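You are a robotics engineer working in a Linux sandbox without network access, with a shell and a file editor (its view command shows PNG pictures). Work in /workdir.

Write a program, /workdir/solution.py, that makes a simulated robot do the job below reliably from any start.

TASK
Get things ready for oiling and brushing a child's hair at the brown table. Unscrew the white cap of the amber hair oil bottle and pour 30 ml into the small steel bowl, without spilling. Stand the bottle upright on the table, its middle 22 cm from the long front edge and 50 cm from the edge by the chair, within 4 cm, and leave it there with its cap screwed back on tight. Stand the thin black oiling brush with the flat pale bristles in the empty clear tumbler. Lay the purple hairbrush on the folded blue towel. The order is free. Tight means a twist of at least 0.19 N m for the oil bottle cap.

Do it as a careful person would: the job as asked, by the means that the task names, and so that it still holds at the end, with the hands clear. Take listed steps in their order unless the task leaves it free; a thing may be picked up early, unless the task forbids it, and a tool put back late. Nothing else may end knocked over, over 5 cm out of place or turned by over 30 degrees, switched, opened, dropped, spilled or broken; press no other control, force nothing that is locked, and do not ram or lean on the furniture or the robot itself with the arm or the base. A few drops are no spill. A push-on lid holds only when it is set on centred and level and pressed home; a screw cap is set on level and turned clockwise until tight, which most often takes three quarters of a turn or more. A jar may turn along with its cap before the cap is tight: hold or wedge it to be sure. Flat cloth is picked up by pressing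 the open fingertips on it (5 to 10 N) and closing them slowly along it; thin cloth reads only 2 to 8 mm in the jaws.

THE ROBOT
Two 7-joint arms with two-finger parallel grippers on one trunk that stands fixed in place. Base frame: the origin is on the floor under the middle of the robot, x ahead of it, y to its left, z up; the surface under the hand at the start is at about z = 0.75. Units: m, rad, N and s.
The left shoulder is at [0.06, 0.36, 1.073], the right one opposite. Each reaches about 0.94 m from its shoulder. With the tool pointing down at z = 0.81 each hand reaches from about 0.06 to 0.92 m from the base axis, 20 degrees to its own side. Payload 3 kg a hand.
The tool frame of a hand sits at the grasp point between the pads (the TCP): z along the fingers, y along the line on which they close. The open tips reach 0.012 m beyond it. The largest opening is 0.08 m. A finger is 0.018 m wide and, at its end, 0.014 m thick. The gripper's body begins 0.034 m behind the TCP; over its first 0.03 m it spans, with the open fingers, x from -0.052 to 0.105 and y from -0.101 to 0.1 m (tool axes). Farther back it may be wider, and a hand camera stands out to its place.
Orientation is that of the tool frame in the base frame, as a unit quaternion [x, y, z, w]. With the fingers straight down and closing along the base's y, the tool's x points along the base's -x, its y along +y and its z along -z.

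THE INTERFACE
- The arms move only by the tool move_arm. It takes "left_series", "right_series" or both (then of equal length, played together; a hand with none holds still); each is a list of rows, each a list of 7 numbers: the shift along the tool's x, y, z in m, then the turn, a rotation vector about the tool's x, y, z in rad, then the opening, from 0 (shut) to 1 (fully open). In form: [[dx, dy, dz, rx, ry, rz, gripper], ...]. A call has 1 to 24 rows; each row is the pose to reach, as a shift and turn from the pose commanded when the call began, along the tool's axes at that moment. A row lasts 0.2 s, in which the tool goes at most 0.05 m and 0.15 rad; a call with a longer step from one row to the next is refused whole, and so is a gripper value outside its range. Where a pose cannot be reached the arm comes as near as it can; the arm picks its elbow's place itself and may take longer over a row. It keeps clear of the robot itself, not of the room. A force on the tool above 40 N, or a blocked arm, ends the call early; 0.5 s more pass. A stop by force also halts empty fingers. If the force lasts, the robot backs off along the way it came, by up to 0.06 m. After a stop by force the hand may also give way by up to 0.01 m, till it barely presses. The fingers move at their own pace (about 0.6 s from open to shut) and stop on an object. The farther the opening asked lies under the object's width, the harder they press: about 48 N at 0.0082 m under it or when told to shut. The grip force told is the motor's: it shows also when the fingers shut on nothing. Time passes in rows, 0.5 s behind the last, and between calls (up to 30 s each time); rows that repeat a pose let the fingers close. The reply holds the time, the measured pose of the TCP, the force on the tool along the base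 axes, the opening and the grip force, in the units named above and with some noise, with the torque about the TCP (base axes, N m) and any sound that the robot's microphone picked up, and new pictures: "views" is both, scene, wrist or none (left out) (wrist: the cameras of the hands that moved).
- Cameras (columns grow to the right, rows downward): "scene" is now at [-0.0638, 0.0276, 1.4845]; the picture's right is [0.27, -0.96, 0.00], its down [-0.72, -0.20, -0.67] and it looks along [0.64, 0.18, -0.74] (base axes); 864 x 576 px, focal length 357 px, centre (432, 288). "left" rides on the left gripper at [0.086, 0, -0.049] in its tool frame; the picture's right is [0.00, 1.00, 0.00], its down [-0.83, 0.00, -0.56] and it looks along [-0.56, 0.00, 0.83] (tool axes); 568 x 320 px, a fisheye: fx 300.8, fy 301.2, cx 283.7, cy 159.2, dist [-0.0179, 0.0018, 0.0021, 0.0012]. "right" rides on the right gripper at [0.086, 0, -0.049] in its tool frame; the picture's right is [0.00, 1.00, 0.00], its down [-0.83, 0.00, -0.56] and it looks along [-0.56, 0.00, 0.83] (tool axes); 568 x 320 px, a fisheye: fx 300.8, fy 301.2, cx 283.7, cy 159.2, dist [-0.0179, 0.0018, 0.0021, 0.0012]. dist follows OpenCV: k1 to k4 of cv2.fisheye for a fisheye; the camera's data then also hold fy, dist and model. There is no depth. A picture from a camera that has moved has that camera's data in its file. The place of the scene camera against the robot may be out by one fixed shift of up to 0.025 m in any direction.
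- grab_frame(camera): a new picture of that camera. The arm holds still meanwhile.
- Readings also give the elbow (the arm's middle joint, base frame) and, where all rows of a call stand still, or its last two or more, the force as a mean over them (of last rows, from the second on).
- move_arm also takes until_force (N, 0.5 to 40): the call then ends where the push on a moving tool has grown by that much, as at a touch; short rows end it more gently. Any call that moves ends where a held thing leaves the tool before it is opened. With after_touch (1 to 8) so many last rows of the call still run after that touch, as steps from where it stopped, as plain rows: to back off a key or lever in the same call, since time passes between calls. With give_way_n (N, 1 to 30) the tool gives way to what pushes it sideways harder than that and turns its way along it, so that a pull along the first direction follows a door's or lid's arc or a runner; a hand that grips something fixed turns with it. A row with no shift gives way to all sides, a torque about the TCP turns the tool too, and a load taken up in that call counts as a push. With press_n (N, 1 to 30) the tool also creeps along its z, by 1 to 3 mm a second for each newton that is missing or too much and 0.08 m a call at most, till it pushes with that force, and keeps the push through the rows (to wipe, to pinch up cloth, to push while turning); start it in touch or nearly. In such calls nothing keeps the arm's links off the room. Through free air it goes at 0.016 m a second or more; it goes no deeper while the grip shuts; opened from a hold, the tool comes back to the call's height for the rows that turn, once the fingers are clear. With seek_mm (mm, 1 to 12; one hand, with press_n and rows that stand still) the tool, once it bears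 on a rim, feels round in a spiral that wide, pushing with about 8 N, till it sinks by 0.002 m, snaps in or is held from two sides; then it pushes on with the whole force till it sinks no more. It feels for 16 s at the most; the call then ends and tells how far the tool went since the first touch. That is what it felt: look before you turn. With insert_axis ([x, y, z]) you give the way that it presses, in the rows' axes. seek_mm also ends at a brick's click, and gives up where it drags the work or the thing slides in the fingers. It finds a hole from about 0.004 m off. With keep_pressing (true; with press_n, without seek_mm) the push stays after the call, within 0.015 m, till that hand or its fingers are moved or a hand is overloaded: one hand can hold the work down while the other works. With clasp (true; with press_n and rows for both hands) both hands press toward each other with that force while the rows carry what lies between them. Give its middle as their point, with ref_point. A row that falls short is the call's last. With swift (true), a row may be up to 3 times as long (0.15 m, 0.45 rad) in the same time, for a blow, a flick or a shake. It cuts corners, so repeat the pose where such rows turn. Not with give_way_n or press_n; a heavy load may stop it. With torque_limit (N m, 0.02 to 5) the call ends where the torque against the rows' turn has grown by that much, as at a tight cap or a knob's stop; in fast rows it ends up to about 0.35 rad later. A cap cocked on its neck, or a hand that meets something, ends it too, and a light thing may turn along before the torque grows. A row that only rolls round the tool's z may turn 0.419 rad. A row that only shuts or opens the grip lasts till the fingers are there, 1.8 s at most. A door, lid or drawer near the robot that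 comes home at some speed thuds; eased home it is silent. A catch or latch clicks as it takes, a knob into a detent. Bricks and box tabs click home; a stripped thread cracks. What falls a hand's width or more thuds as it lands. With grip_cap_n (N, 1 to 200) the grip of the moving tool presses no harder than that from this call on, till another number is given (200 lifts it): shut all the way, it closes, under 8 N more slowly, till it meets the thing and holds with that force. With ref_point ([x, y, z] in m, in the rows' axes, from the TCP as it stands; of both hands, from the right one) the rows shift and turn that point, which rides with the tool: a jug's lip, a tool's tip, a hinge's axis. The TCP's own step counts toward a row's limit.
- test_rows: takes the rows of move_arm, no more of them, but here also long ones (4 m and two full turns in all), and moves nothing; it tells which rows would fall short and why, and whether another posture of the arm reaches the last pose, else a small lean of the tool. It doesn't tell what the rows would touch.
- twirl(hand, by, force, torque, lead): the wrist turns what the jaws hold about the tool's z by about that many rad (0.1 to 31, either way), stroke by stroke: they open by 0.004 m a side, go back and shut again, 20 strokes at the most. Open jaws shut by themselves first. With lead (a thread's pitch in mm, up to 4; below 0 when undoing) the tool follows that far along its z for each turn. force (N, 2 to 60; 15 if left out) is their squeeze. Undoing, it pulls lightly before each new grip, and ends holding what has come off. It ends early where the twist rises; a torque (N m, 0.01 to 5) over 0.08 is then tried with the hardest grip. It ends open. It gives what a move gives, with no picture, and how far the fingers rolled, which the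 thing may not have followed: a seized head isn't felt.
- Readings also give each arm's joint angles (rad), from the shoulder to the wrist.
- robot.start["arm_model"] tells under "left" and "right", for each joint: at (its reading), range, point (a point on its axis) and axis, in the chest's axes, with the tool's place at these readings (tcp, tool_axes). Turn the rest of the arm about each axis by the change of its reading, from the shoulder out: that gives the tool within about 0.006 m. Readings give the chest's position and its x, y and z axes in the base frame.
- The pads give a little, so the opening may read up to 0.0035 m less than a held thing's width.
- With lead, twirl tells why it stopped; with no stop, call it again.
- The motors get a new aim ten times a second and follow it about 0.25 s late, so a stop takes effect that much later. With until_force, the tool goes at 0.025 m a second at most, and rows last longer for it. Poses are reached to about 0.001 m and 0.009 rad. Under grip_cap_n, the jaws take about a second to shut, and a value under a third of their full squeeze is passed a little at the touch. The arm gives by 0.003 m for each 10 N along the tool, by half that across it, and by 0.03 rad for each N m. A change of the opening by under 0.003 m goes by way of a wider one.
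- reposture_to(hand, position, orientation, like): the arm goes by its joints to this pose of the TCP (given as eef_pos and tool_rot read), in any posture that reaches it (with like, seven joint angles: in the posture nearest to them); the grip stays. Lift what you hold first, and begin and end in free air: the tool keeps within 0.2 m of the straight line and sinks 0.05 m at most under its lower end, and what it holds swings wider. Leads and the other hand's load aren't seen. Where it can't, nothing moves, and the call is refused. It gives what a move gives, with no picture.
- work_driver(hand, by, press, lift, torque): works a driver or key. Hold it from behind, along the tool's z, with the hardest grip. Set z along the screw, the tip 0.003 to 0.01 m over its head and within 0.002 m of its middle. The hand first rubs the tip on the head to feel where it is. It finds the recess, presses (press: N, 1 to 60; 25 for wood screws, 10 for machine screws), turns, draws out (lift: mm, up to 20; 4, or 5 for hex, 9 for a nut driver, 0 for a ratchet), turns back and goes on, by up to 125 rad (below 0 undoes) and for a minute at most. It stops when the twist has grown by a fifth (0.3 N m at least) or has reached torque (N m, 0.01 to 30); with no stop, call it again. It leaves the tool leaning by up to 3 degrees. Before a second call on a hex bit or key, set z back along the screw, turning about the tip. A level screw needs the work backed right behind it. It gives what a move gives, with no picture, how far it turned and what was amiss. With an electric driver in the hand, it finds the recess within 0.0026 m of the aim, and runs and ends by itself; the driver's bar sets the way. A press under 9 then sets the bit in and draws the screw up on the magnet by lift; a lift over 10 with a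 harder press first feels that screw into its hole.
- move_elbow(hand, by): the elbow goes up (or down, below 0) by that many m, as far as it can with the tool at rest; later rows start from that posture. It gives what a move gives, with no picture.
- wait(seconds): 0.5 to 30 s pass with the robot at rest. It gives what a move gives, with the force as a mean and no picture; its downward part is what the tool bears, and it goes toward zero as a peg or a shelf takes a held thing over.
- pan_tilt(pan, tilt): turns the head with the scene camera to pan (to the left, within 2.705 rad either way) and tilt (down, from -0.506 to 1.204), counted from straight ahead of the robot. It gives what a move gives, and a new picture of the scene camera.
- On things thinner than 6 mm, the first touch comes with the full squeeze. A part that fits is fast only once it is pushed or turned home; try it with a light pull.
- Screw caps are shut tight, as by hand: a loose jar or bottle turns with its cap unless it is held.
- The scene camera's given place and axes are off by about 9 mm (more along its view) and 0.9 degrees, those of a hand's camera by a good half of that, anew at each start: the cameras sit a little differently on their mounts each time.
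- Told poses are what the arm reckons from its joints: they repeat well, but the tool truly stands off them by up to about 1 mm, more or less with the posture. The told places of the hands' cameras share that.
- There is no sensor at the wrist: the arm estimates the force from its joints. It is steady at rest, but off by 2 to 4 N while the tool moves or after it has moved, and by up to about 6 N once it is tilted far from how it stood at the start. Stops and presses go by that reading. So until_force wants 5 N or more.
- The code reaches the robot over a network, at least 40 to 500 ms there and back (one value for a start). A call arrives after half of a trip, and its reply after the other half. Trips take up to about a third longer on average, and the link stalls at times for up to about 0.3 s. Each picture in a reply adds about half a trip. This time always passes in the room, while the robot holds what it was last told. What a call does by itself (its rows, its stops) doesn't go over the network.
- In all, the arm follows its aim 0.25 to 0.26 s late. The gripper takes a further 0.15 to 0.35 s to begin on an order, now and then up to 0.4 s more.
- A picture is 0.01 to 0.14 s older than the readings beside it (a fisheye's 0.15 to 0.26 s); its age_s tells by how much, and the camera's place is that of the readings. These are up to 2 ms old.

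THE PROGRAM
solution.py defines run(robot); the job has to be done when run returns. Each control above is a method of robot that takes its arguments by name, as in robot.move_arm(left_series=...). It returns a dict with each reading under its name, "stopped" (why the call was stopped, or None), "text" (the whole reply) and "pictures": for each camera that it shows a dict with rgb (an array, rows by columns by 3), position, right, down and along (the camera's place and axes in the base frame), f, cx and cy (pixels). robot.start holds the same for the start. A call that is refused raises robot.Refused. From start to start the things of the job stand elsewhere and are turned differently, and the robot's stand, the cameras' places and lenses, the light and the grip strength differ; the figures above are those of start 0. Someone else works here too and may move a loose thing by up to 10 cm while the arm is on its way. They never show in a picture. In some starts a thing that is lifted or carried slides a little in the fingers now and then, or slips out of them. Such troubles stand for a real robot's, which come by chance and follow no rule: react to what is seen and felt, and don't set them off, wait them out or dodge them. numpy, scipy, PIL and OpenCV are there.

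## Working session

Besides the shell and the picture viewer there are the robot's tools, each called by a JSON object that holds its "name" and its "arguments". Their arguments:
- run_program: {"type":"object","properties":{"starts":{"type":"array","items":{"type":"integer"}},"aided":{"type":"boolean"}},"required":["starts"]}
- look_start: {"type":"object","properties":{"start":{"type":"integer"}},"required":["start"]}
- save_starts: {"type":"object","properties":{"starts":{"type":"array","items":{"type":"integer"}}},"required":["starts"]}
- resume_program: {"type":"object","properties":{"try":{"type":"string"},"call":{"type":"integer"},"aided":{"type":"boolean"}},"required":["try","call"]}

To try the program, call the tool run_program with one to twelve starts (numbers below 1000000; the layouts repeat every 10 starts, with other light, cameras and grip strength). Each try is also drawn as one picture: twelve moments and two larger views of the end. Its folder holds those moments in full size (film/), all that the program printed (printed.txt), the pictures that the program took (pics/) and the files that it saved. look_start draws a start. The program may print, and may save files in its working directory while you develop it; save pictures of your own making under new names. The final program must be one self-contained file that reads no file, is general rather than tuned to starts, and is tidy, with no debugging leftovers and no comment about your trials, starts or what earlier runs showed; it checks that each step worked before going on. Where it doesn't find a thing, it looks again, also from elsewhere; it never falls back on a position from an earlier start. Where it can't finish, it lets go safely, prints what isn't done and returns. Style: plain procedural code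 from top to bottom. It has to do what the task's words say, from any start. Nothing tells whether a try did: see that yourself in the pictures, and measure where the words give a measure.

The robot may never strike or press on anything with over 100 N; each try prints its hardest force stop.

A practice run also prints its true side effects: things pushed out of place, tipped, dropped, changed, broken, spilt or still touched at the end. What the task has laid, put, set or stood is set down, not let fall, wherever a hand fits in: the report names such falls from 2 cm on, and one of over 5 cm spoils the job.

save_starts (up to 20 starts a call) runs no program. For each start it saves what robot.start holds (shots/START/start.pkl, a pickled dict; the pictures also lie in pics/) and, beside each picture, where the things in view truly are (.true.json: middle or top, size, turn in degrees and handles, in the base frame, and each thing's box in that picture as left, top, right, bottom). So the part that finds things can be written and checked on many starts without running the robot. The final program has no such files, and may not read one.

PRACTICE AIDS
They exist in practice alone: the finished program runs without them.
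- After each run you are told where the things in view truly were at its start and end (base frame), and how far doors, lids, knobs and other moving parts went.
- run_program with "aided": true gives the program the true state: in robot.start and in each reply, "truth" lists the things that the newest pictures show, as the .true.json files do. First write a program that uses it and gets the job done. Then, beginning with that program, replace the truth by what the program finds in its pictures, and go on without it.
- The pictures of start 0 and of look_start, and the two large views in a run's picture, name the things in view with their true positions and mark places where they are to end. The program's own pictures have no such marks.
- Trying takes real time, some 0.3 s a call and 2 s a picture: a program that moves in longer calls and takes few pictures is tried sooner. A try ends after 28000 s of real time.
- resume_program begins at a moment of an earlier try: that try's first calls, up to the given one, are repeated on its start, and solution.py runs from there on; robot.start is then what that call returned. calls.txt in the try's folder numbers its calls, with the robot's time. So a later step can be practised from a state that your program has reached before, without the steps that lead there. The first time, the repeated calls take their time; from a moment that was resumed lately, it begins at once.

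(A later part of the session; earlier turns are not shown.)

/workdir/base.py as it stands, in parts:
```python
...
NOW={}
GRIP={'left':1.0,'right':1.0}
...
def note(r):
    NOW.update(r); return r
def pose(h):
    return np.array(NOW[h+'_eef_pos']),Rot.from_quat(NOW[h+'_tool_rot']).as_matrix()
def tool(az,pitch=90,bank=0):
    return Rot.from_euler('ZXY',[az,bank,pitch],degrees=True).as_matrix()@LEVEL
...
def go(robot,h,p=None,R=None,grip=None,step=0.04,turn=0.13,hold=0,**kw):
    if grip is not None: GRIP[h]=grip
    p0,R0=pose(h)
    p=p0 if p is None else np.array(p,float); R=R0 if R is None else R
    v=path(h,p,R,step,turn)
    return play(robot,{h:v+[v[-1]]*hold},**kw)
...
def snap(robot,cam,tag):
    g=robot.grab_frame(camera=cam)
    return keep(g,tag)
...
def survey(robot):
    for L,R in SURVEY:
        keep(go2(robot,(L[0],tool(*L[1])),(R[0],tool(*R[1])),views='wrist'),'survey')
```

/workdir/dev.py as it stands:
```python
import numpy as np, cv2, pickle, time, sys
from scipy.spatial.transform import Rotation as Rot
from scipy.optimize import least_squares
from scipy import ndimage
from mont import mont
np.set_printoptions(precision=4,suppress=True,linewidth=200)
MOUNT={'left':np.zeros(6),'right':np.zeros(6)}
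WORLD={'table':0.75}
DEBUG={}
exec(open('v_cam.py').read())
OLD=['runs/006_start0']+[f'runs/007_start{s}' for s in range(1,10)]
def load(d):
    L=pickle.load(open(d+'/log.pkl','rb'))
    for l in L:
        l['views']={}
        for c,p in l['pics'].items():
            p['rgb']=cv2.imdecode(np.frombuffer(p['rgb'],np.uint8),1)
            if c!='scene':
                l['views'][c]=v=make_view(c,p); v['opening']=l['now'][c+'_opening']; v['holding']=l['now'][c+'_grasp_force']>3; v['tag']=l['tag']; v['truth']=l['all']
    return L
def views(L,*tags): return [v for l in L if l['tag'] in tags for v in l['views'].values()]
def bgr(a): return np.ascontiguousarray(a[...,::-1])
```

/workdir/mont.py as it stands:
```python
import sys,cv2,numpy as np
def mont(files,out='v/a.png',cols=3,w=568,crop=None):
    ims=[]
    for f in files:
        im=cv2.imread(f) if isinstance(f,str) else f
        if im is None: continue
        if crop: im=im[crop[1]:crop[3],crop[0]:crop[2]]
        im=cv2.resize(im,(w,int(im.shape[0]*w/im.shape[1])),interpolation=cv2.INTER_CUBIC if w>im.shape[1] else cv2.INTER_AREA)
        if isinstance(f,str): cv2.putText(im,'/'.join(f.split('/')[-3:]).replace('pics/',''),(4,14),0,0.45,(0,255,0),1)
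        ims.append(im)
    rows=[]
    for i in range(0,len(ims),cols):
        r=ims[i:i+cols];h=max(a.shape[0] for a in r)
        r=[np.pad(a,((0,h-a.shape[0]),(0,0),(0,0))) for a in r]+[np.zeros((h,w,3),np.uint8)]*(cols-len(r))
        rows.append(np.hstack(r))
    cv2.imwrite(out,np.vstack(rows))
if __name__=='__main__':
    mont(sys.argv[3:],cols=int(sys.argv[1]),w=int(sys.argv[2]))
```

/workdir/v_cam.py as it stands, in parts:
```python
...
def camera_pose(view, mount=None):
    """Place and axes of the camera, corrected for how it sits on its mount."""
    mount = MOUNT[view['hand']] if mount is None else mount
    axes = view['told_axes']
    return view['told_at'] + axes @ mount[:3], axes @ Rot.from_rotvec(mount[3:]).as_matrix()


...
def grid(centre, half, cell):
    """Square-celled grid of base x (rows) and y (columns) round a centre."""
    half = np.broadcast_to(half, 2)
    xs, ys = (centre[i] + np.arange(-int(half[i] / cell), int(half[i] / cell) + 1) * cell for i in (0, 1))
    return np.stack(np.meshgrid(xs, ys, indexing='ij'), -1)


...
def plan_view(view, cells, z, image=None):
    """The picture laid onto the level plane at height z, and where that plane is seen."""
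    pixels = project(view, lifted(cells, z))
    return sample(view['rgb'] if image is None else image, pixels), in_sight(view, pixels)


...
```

```bash
cd /workdir; cat > t7.py <<'E'
from dev import *
D=pickle.load(open('v/cal.pkl','rb'))
N=Rot.from_matrix(np.array([[0,-0.827,-0.5622],[1,0,0],[0,-0.5622,0.827]])).as_matrix(); CAM=np.array([0.0858,0,-0.0488])
for k in (1,4,6,8):
  vs,index,rays,F,x0=D[k]
  L=load(OLD[k]); alt=[]
  for l in L:
    if l['tag'] in ('survey','hb_above','hb_done','ob_above','ob_done','cap_above','goal_done','cap_near'):
      for h,v in l['views'].items():
        R=Rot.from_quat(l['now'][h+'_tool_rot']).as_matrix()
        alt.append((v['told_at'],v['told_axes'],l['now'][h+'_eef_pos']+R@CAM-v['told_at'],Rot.from_matrix(R@N@v['told_axes'].T).as_rotvec()))
  for kp,kr in((0,0),(1,1),(1,0),(0,1),(-1,-1),(2,2),(2,1),(.5,.5)):
    for v,a in zip(vs,alt): v['told_at']=a[0]+kp*a[2]; v['told_axes']=Rot.from_rotvec(kr*a[3]).as_matrix()@a[1]
    def res(x):
      poses = [camera_pose(view, x[:6] if view['hand'] == 'left' else x[6:]) for view in vs]
      at=np.array([p[0] for p in poses]); axes=np.array([p[1] for p in poses])
      at,axes=at[index],axes[index]
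      ways = np.einsum('nsij,nsj->nsi', axes, rays)
      slope = ways[..., :2] / ways[..., 2:]
      spots = at[..., :2] + slope * (WORLD['table'] - at[..., 2:])
      gap, parallax = spots[:, 0] - spots[:, 1], slope[:, 0] - slope[:, 1]
      size = np.linalg.norm(parallax, axis=1) + 1e-9
      return (gap[:, 0] * parallax[:, 1] - gap[:, 1] * parallax[:, 0]) / size,(gap * parallax).sum(1) / size,size,spots
    def f(z):
        a,b,s,_=res(z); return np.r_[a/0.0006,(b+0.003*s)/np.hypot(0.0006,0.012*s),z/0.01]
    r=least_squares(f,x0,loss='cauchy',x_scale=0.005,max_nfev=25)
    a,b,s,spots=res(r.x); print(k,kp,kr,np.round(np.percentile(np.abs(a),[25,50,75])*1000,2),np.round(r.x*1000,1), np.round(np.percentile(-b/s,[25,50,75])*1000,1))
E
time python3 t7.py
```

```text
1 0 0 [0.46 1.14 2.25] [ -1.6  -0.9 -10.7  -2.6  -6.5  -5.   -0.4   0.7   8.9  -8.9   3.1  -7.4] [0.4 2.6 5.3]
1 1 1 [0.46 1.08 2.17] [ -0.8  -1.2 -11.1  -3.8  -8.8  -5.5  -0.5   0.3   8.3 -10.3   3.4  -9.9] [0.8 3.1 5.6]
1 1 0 [0.45 1.11 2.15] [  0.4  -1.8 -10.7  -4.8 -10.3  -5.6  -0.    0.1   9.1  -9.4   1.8  -7.6] [0.3 2.5 5. ]
1 0 1 [0.46 1.16 2.24] [ -2.6  -0.6 -11.2  -2.3  -5.7  -4.5  -0.9   0.9   8.2  -9.8   4.6 -10. ] [0.7 3.2 6. ]
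1 -1 -1 [0.49 1.18 2.4 ] [ -2.2  -1.  -10.5  -2.7  -4.8  -3.8  -0.6   1.1   9.5  -7.2   3.4  -4.8] [0.1 2.2 5.4]
1 2 2 [0.5  1.18 2.16] [ -0.1  -3.3 -11.2 -10.3 -10.4  -7.8  -0.5  -0.    7.6 -11.9   3.8 -12.8] [1.  3.7 5.9]
1 2 1 [0.49 1.13 2.2 ] [  1.   -2.6 -10.9  -7.8 -11.9  -6.9  -0.1  -0.4   8.5 -11.3   2.4 -10.5] [0.6 3.  5.2]
1 0.5 0.5 [0.47 1.12 2.23] [ -1.2  -1.  -10.9  -3.1  -7.7  -5.4  -0.4   0.5   8.7  -9.6   3.2  -8.6] [0.5 2.8 5.4]
4 0 0 [0.31 0.81 1.63] [ 3.2  0.  -0.2 -0.4  1.6  8.7 -0.7  3.3 -1.7  0.1 -0.2  9.6] [0.2 2.  3.9]
4 1 1 [0.41 0.98 1.85] [ 3.  -0.8  0.3 -1.8  1.4  9.5 -0.8  1.7 -2.8 -3.8 -0.1  9.6] [0.3 2.2 4.5]
4 1 0 [0.37 0.92 1.75] [ 3.2 -1.   0.1 -2.3  1.1  9.4 -0.9  2.8 -1.8 -0.9 -0.1  9.7] [0.2 2.1 4.3]
4 0 1 [0.39 0.9  1.75] [ 2.9  0.3 -0.1  0.3  2.1  8.9 -0.8  2.2 -2.6 -2.9  0.1  9.6] [0.2 2.1 4.2]
4 -1 -1 [0.37 0.88 1.71] [ 3.5  1.1 -0.8  1.5  1.6  7.9 -0.1  5.2 -1.1  4.3 -1.1  8.6] [-0.2  2.2  4.4]
4 2 2 [0.52 1.24 2.25] [ 2.6 -1.6  1.  -3.3  1.8 10.4 -1.1 -0.1 -4.4 -8.3  0.6  9.2] [-0.1  2.2  5. ]
4 2 1 [0.46 1.12 2.03] [ 3.  -1.6  0.7 -3.4  1.1 10.  -0.8  1.2 -3.1 -4.9 -0.3  9.2] [0.1 2.3 4.9]
4 0.5 0.5 [0.34 0.88 1.72] [ 3.1 -0.4  0.1 -1.2  1.4  9.1 -0.8  2.5 -2.2 -1.9 -0.2  9.7] [0.2 2.1 4.1]
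6 0 0 [0.51 1.25 2.28] [  1.3  -1.6   6.5  -6.5   9.6   1.8   6.6  -3.7   1.4 -20.2  -0.1  -4. ] [-1.3  0.8  3.4]
6 1 1 [0.57 1.32 2.44] [  1.5  -2.1   6.6  -5.6   7.7   4.1   6.3  -2.5   1.2 -17.7  -0.   -1.9] [-1.8  0.6  3.7]
6 1 0 [0.53 1.31 2.32] [  1.4  -2.6   6.7  -7.4   9.1   2.7   5.8  -3.8   1.  -21.1   1.1  -3. ] [-1.6  0.5  3.2]
6 0 1 [0.56 1.26 2.39] [  1.5  -1.2   6.3  -5.    8.2   3.    6.8  -2.6   1.2 -17.7  -0.8  -2.4] [-1.2  0.9  3.9]
6 -1 -1 [0.53 1.24 2.26] [  1.4  -1.    5.9  -7.1  10.6  -0.    7.3  -5.2   1.9 -23.6  -0.6  -7. ] [-0.9  1.1  3.5]
6 2 2 [0.61 1.44 2.71] [  1.7  -2.2   7.1  -3.2   5.7   5.9   4.7  -0.6  -0.2 -14.4   3.5   0.1] [-2.4  0.3  4.1]
6 2 1 [0.62 1.39 2.52] [  1.6  -2.8   7.2  -5.2   7.    4.6   4.2  -1.9   0.2 -17.2   4.2  -0.2] [-2.4  0.1  3.3]
6 0.5 0.5 [0.54 1.29 2.34] [  1.4  -1.9   6.5  -6.    8.7   2.8   6.4  -3.    1.3 -18.8   0.   -2.8] [-1.5  0.6  3.5]
8 0 0 [0.46 1.12 2.03] [ -0.2  -3.1   6.5 -12.1  -7.6   5.5   2.9  -1.5  -4.1 -27.5   6.2  11.6] [-1.   1.2  4.3]
8 1 1 [0.47 1.09 2.09] [ -0.4  -3.    6.5 -11.8  -7.3   6.8   2.5  -1.2  -4.4 -26.4   6.6  12.2] [-0.5  1.6  4.4]
8 1 0 [0.5  1.12 2.04] [ -0.6  -3.1   6.3 -11.5  -6.5   6.4   2.9  -0.9  -4.5 -26.    6.4  11.9] [-0.7  1.5  4.5]
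8 0 1 [0.45 1.09 2.08] [ -0.3  -3.    6.7 -12.   -7.8   6.    2.5  -1.6  -4.1 -27.4   6.6  11.5] [-1.   1.2  4.2]
8 -1 -1 [0.55 1.24 2.21] [  0.2  -3.6   6.5 -14.5  -8.2   4.8   3.4  -1.7  -4.  -28.6   5.5   9.8] [-1.1  1.2  4.2]
8 2 2 [0.51 1.17 2.32] [ -0.4  -2.8   6.7 -11.1  -7.    8.3   2.4  -1.5  -4.5 -27.5   6.2  13.2] [0.1 2.2 5.1]
8 2 1 [0.51 1.12 2.14] [ -0.8  -3.    6.4 -11.   -6.2   7.8   2.5  -1.4  -4.7 -26.9   6.8  12.3] [-0.2  1.8  4.6]
8 0.5 0.5 [0.45 1.1  2.03] [ -0.4  -3.    6.5 -11.8  -7.2   6.2   2.7  -1.1  -4.2 -26.3   6.6  12. ] [-0.8  1.3  4.3]
real	0m10.456s
user	0m19.926s
sys	0m0.062s
```

```bash
cd /workdir; cat > t8.py <<'E'
from dev import *
D=pickle.load(open('v/cal.pkl','rb'))
vs,index,rays,F,x=D[6]
MOUNT['left'],MOUNT['right']=x[:6],x[6:]
L=load(OLD[6]); V=views(L,'survey','hb_above','hb_done','ob_above','ob_done','cap_above','goal_done','cap_near')
poses=[camera_pose(v) for v in vs]
at=np.array([p[0] for p in poses])[index]; axes=np.array([p[1] for p in poses])[index]
ways = np.einsum('nsij,nsj->nsi', axes, rays); spots = at[..., :2] + ways[..., :2] / ways[..., 2:] * (0.75 - at[..., 2:])
u,c=np.unique(index,axis=0,return_counts=True)
ims=[]
cells=grid((0.6,0),(0.3,0.55),0.001)
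for i,j in [p for p in u[np.argsort(-c)] if p[0]<p[1]][:4]:
    a,sa=plan_view(V[i],cells,0.75); b,sb=plan_view(V[j],cells,0.75)
    im=bgr(((a*0.5+b*0.5)*(sa&sb)[...,None]*1.3).clip(0,255).astype(np.uint8))
    for s in spots[(index==(i,j)).all(1)]:
        p=(s[0]-cells[0,0])*1000; q=p+(s[1]-s[0])*1000*10
        cv2.line(im,(int(p[1]),int(p[0])),(int(q[1]),int(q[0])),(0,255,0),1); cv2.circle(im,(int(p[1]),int(p[0])),2,(0,0,255),-1)
    cv2.putText(im,f"{i} {V[i]['tag']} {V[i]['hand']} {j} {V[j]['tag']} {V[j]['hand']}",(4,20),0,0.7,(0,255,0),1); ims.append(im)
mont(ims,cols=2,w=950)
E
time python3 t8.py
```

```text
real	0m1.129s
user	0m1.108s
sys	0m0.239s
```

View /workdir/v/a.png

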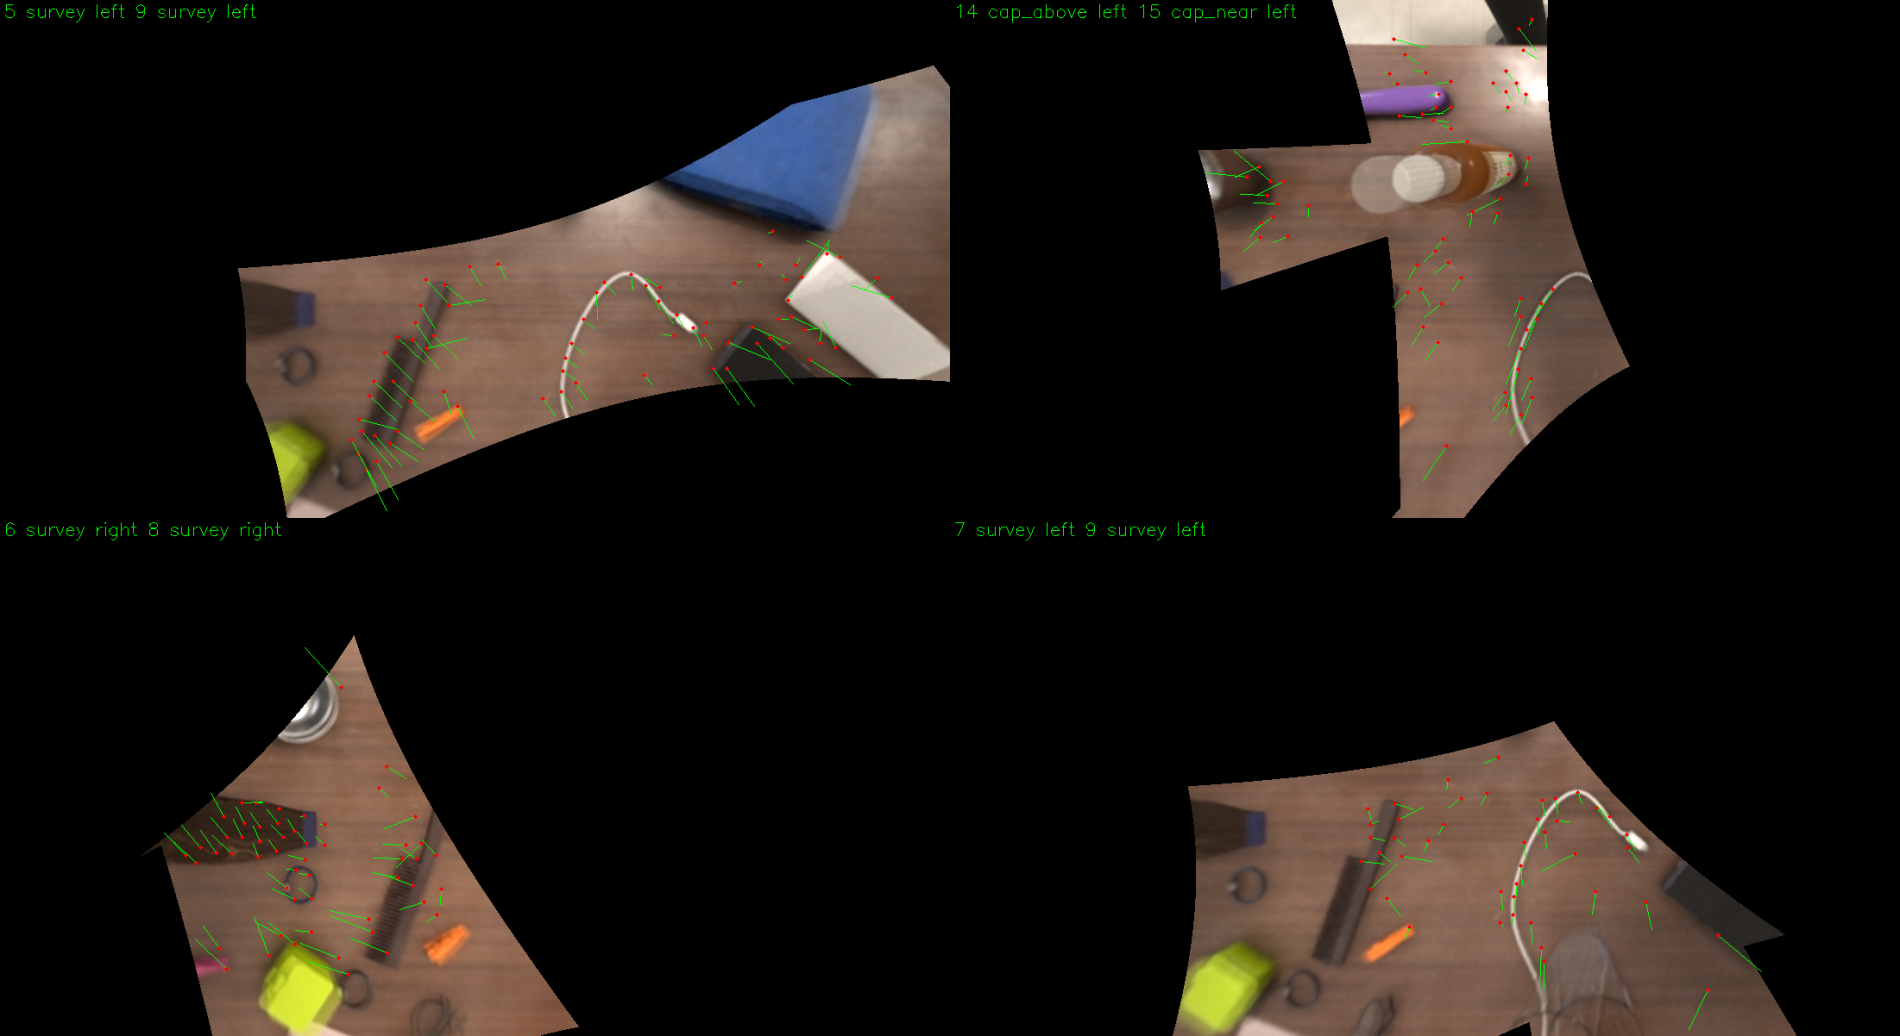

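```bash
cd /workdir
ls runs/007_start5; grep -il spil runs/*/*.txt | head; cat > t2b.py <<'E'
from dev import *
ims=[]
for k in (0,2,3,5,6,9):
  L=load(OLD[k])
  for t in ('watch','pour84','pour87','pour90','pour93','poured'):
    for v in views(L,t):
      a=bgr(v['rgb'])[30:190,200:370].copy(); cv2.putText(a,t,(2,10),0,0.35,(0,255,0),1); ims.append(a)
mont(ims,cols=6,w=320)
E
python3 t2b.py
```

```text
calls.txt
film
film.png
log.pkl
pics
printed.txt
solution.py
```

View /workdir/v/a.png

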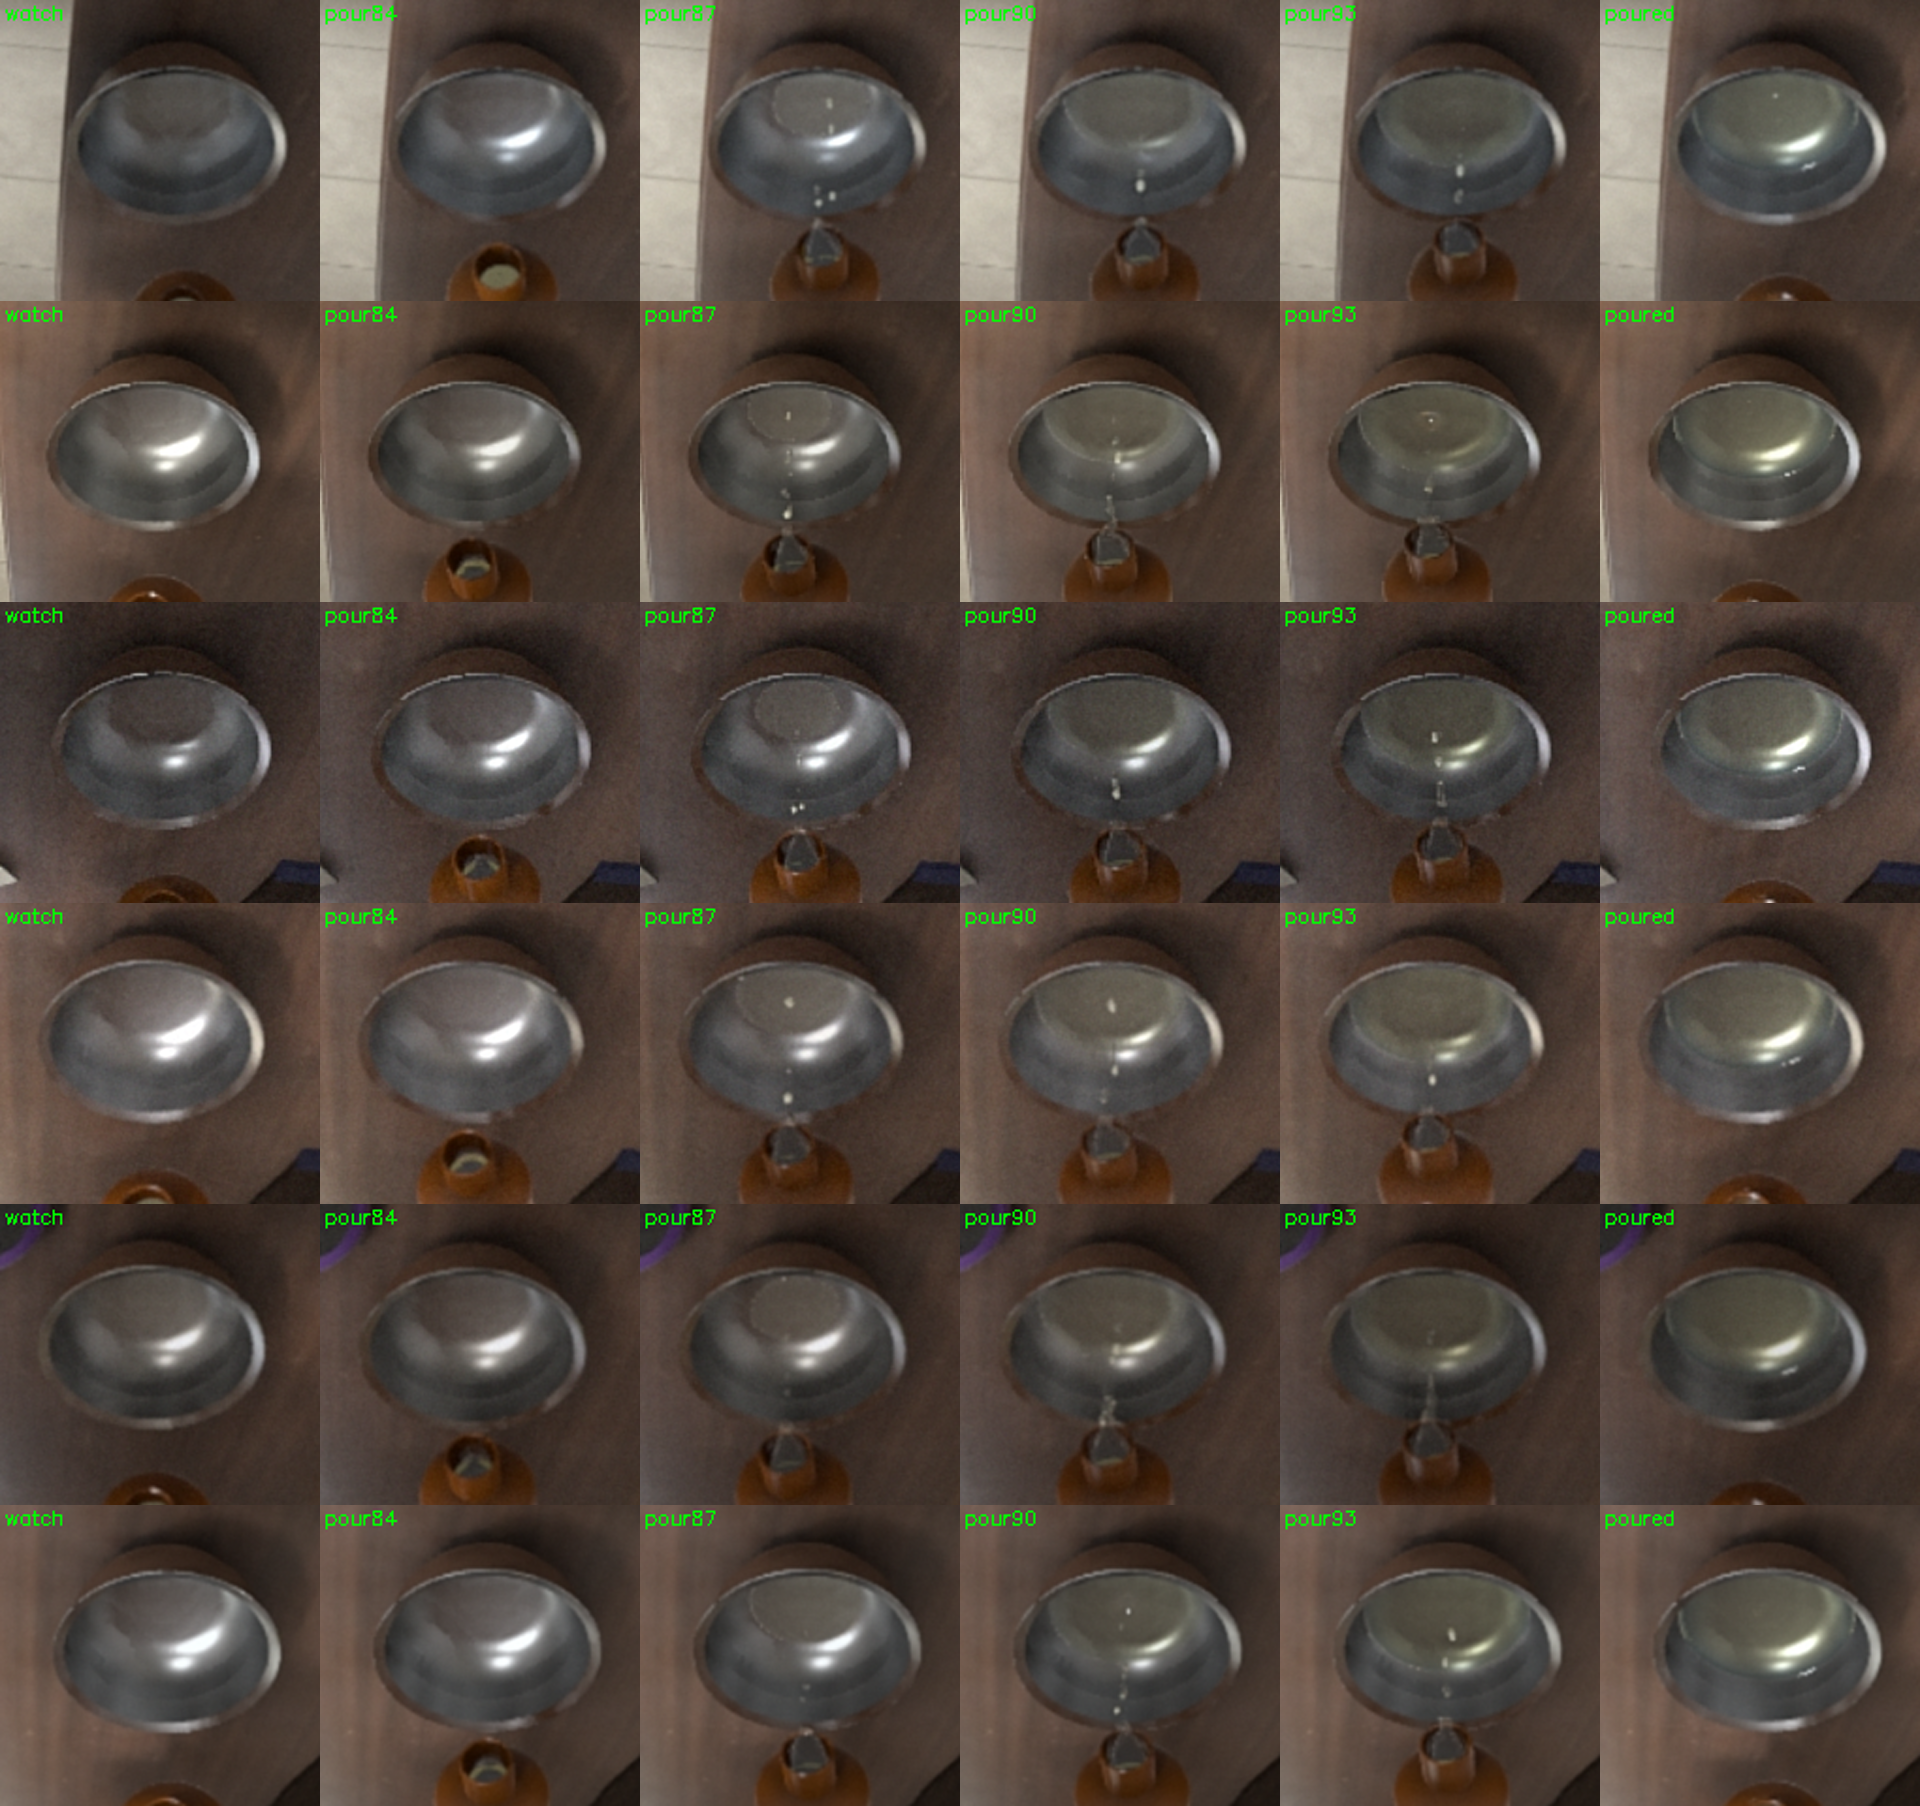

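```bash
cd /workdir; cut -c1-110 runs/007_start5/calls.txt | sed -n 50,110p
```

```text
50 85.6 s grab_frame
51 86.6 s move_arm
52 86.9 s grab_frame
53 88.1 s move_arm
54 90.3 s move_arm
55 90.5 s grab_frame
56 92.8 s move_arm
57 93.9 s move_arm
58 94.1 s grab_frame
59 98.4 s move_arm
60 101.3 s move_arm
61 101.5 s grab_frame
62 103.3 s move_arm
63 105.9 s move_arm
64 106.1 s grab_frame
65 136.3 s twirl
66 138.3 s move_arm
67 138.5 s grab_frame
68 138.8 s grab_frame
69 143.5 s move_arm
70 143.7 s grab_frame
71 145.8 s move_arm
72 149.2 s move_arm
73 153.3 s move_arm
74 153.5 s grab_frame
75 156.2 s move_arm
76 156.4 s grab_frame
77 158.9 s move_arm
78 160.2 s move_arm
79 160.4 s grab_frame
80 162.5 s move_arm
81 165.2 s wait
82 165.4 s grab_frame
83 166.9 s move_arm
84 169.6 s wait
85 169.9 s grab_frame
86 171.3 s move_arm
87 174.1 s wait
88 174.3 s grab_frame
89 176.0 s move_arm
90 178.7 s wait
91 179.0 s grab_frame
92 180.4 s move_arm
93 183.2 s wait
94 183.4 s grab_frame
95 184.8 s move_arm
96 187.6 s wait
97 187.8 s grab_frame
98 190.7 s wait
99 190.9 s grab_frame
100 193.5 s move_arm
101 193.8 s grab_frame
102 194.1 s grab_frame
103 197.0 s move_arm
104 201.9 s move_arm
105 205.1 s move_arm
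106 206.0 s move_arm
107 206.2 s grab_frame
108 208.3 s move_arm
109 209.2 s move_arm
110 209.5 s grab_frame
```

```bash
cd /workdir; cat > exp5.py <<'E'
Z=np.array([0,0,1.])
def run(robot):
    note(robot.wait(seconds=0.5)); GRIP['left']=GRIP['right']=0
    lip=np.array([0.09,0,0.009]); p,R=pose('right'); L=p+R@lip; print(L)
    def at(th):
        R=tool(105,th); t=np.radians(th)
        h=0.788+0.012+max(0.013*np.sin(t)+0.04/np.tan(t),0.008)
        h=max(h,0.79+0.122*np.cos(t)+0.013*np.sin(t))
        return np.array([L[0]+0.085,L[1],h])-R@lip,R
    go(robot,'right',*at(72))
    for th in range(78,94,3):
        go(robot,'right',*at(th),step=0.01,turn=0.02); note(robot.wait(seconds=2)); snap(robot,'left','pour%d'%th); print(th,NOW['clock'])
    note(robot.wait(seconds=2)); snap(robot,'left','pour_end')
    go(robot,'right',*at(70),step=0.01,turn=0.05); snap(robot,'left','poured'); print(NOW['clock'])
E
cat base.py exp5.py > solution.py
```

```text
(no output)
```

{"name": "resume_program", "arguments": {"try": "runs/007_start5", "call": 79, "aided": true}}

```text
start 5: the program ran to its end; ended at 197 s after 24 calls; force stops 0; side effects: oil tipped; spilled 33 ml or g; oil is still touched; oil/cap is still touched; something was spilt; picture: runs/008_start5/film.png
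truly, at the start (base frame, m): hair oil bottle middle [0.481, -0.009, 0.811], turned 81.0 degrees; steel oil bowl middle [0.486, -0.139, 0.769], turned -21.0 degrees; table front strip top [0.428, 0.09, 0.75], turned -90.0 degrees; oiling brush middle [0.416, -0.433, 0.754], turned -105.0 degrees; tumbler middle [0.727, 0.072, 0.798], turned -62.0 degrees; hairbrush middle [0.381, -0.05, 0.77], turned -90.0 degrees; folded hand towel middle [0.406, 0.226, 0.777], turned 92.0 degrees; oil bottle cap middle [0.481, -0.009, 0.869], turned 81.0 degrees; charging plug middle [0.624, 0.195, 0.753], turned 141.0 degrees; hair band middle [0.675, -0.253, 0.752]; hair piece middle [0.61, -0.375, 0.753], its own corners [[0.591, -0.235, 0.753], [0.571, -0.475, 0.753], [0.643, -0.515, 0.753], [0.629, -0.235, 0.753]], 100% lying open
truly, at the end (base frame, m): hair oil bottle middle [0.586, -0.203, 0.831], turned 60.0 degrees; steel oil bowl middle [0.486, -0.139, 0.769], turned -21.0 degrees; table front strip top [0.428, 0.09, 0.75], turned -90.0 degrees; tumbler middle [0.726, 0.071, 0.798], turned -63.0 degrees; hairbrush middle [0.406, 0.225, 0.825], turned -88.0 degrees; folded hand towel middle [0.406, 0.226, 0.777], turned 92.0 degrees; oil bottle cap middle [0.476, -0.084, 0.917], turned -98.0 degrees; hair band middle [0.675, -0.253, 0.752]; dressing comb middle [0.67, -0.128, 0.752], turned -20.0 degrees; hair piece middle [0.61, -0.375, 0.753], its own corners [[0.591, -0.235, 0.753], [0.571, -0.475, 0.753], [0.643, -0.515, 0.753], [0.629, -0.235, 0.753]], 100% lying open; pin box lid middle [0.778, -0.258, 0.774], turned to -0.0 degrees (shut 0.0, open 115.0); pin box middle [0.778, -0.257, 0.76], turned -34.0 degrees; orange hair clip jaw middle [0.739, -0.087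, 0.758], turned to -0.0 degrees (shut 0.0, open 26.0); hair band crimp middle [0.795, -0.206, 0.753], turned -90.0 degrees; orange hair clip middle [0.738, -0.085, 0.751], turned -61.0 degrees; hair band middle [0.795, -0.189, 0.752]
truly, parts that move: pin box lid turns from 0 (shut) to 115 (open) degrees: -0 at the start, -0 to -0 on the way, -0 at the end; section clip jaw turns from 0 (shut) to 26 (open) degrees: -0 at the start, -0 to -0 on the way, -0 at the end; orange hair clip jaw turns from 0 (shut) to 26 (open) degrees: -0 at the start, -0 to -0 on the way, -0 at the end; card wallet flap turns from 0 (shut) to 170 (open) degrees: -0 at the start, -0 to -0 on the way, -0 at the end; trinket box lid turns from 0 (shut) to 105 (open) degrees: -0 at the start, -0 to -0 on the way, -0 at the end; sticker booklet cover turns from 0 (shut) to 180 (open) degrees: -0 at the start, -0 to -0 on the way, -0 at the end; radio tuning knob turns from 0 (shut) to 270 (open) degrees: 0 at the start, 0 to 0 on the way, 0 at the end; radio volume knob turns from 0 (shut) to 270 (open) degrees: 0 at the start, 0 to 0 on the way, 0 at the end
[ 0.4855 -0.1442  0.8402]
78 167.8
81 172.2
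84 176.7
87 181.3
90 185.7
93 190.1
196.1
```

```bash
cd /workdir
cat > t9.py <<'E'
from dev import *
D=pickle.load(open('v/cal.pkl','rb'))
name,z,half=sys.argv[1],float(sys.argv[2]),float(sys.argv[3])
ims=[]
for k in range(10):
    x=D[k][4]; MOUNT['left'],MOUNT['right']=x[:6],x[6:]
    L=load(OLD[k]); V=views(L,'survey'); c=np.array(V[-1]['truth'][name]['centre'])
    cells=grid(c,half,half/80); n=0
    for v in sorted(V,key=lambda v:np.linalg.norm(v['told_at'][:2]-c[:2])):
        a,s=plan_view(v,cells,z)
        if s[40:120,40:120].mean()>0.8 and n<5: ims.append(bgr(a)); n+=1
    ims+=[np.zeros_like(ims[0])]*(5-n)
mont(ims,cols=10,w=190)
E
python3 t9.py tumbler 0.842 0.07
```

```text
(no output)
```

View /workdir/v/a.png

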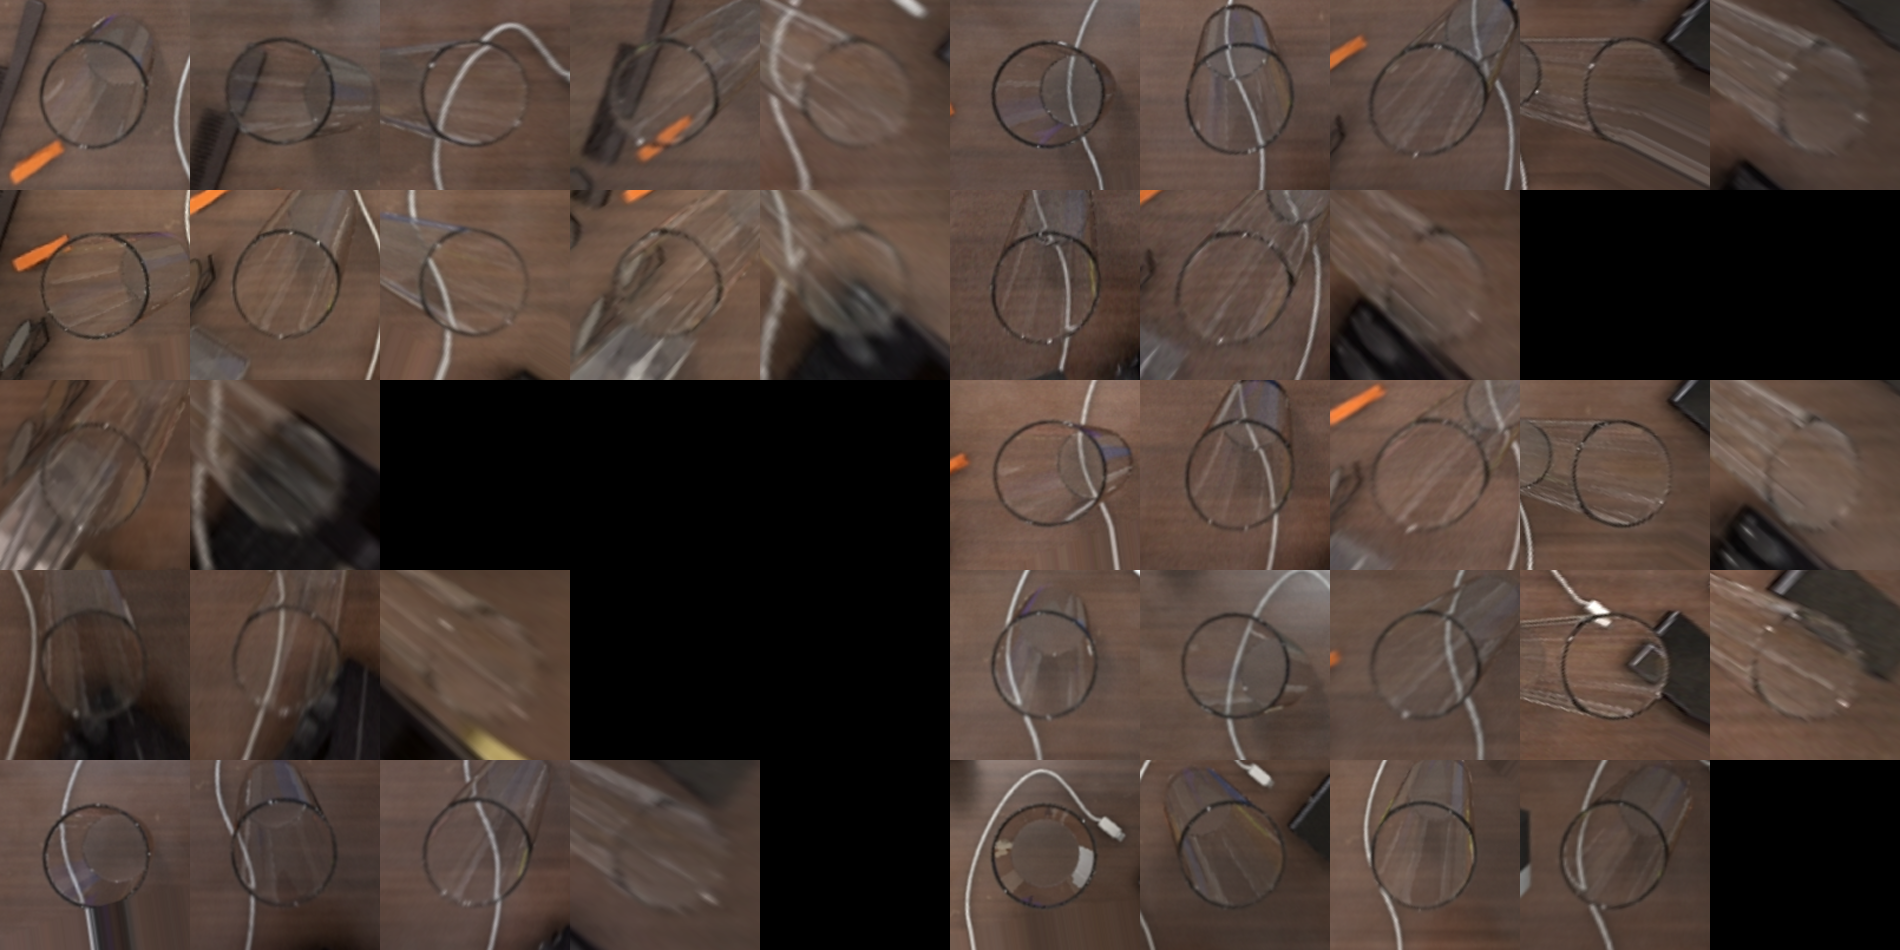

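```bash
cd /workdir; cat > t10.py <<'E'
from dev import *
D=pickle.load(open('v/cal.pkl','rb'))
ims=[]
for k in (0,4,5,8):
    x=D[k][4]; MOUNT['left'],MOUNT['right']=x[:6],x[6:]
    L=load(OLD[k]); V=views(L,'survey'); s=np.array(V[-1]['truth']['table front strip']['top'])
    cells=grid((0.6,0.05),(0.36,0.8),0.002)
    A=[plan_view(v,cells,0.75) for v in V]
    w=np.array([s_*np.exp(-(np.linalg.norm(cells-v['told_at'][:2],axis=-1)/0.2)**2) for (a,s_),v in zip(A,V)])+1e-30
    im=bgr(((np.array([a for a,_ in A])*w[...,None]).sum(0)/w.sum(0)[...,None]).astype(np.uint8))
    im=cv2.resize(im,None,fx=2,fy=2)
    def P(p): q=(np.array(p)-cells[0,0])/0.001+0.5; return int(q[1]),int(q[0])
    cv2.rectangle(im,P((s[0]-0.125,s[1]-0.6)),P((s[0]+0.125,s[1]+0.6)),(0,255,0),1); cv2.circle(im,P((s[0]+0.092,s[1]-0.13)),40,(0,255,255),1)
    ims.append(im[::-1,::-1].copy())
mont(ims,cols=2,w=960)
E
python3 t10.py
```

```text
(no output)
```

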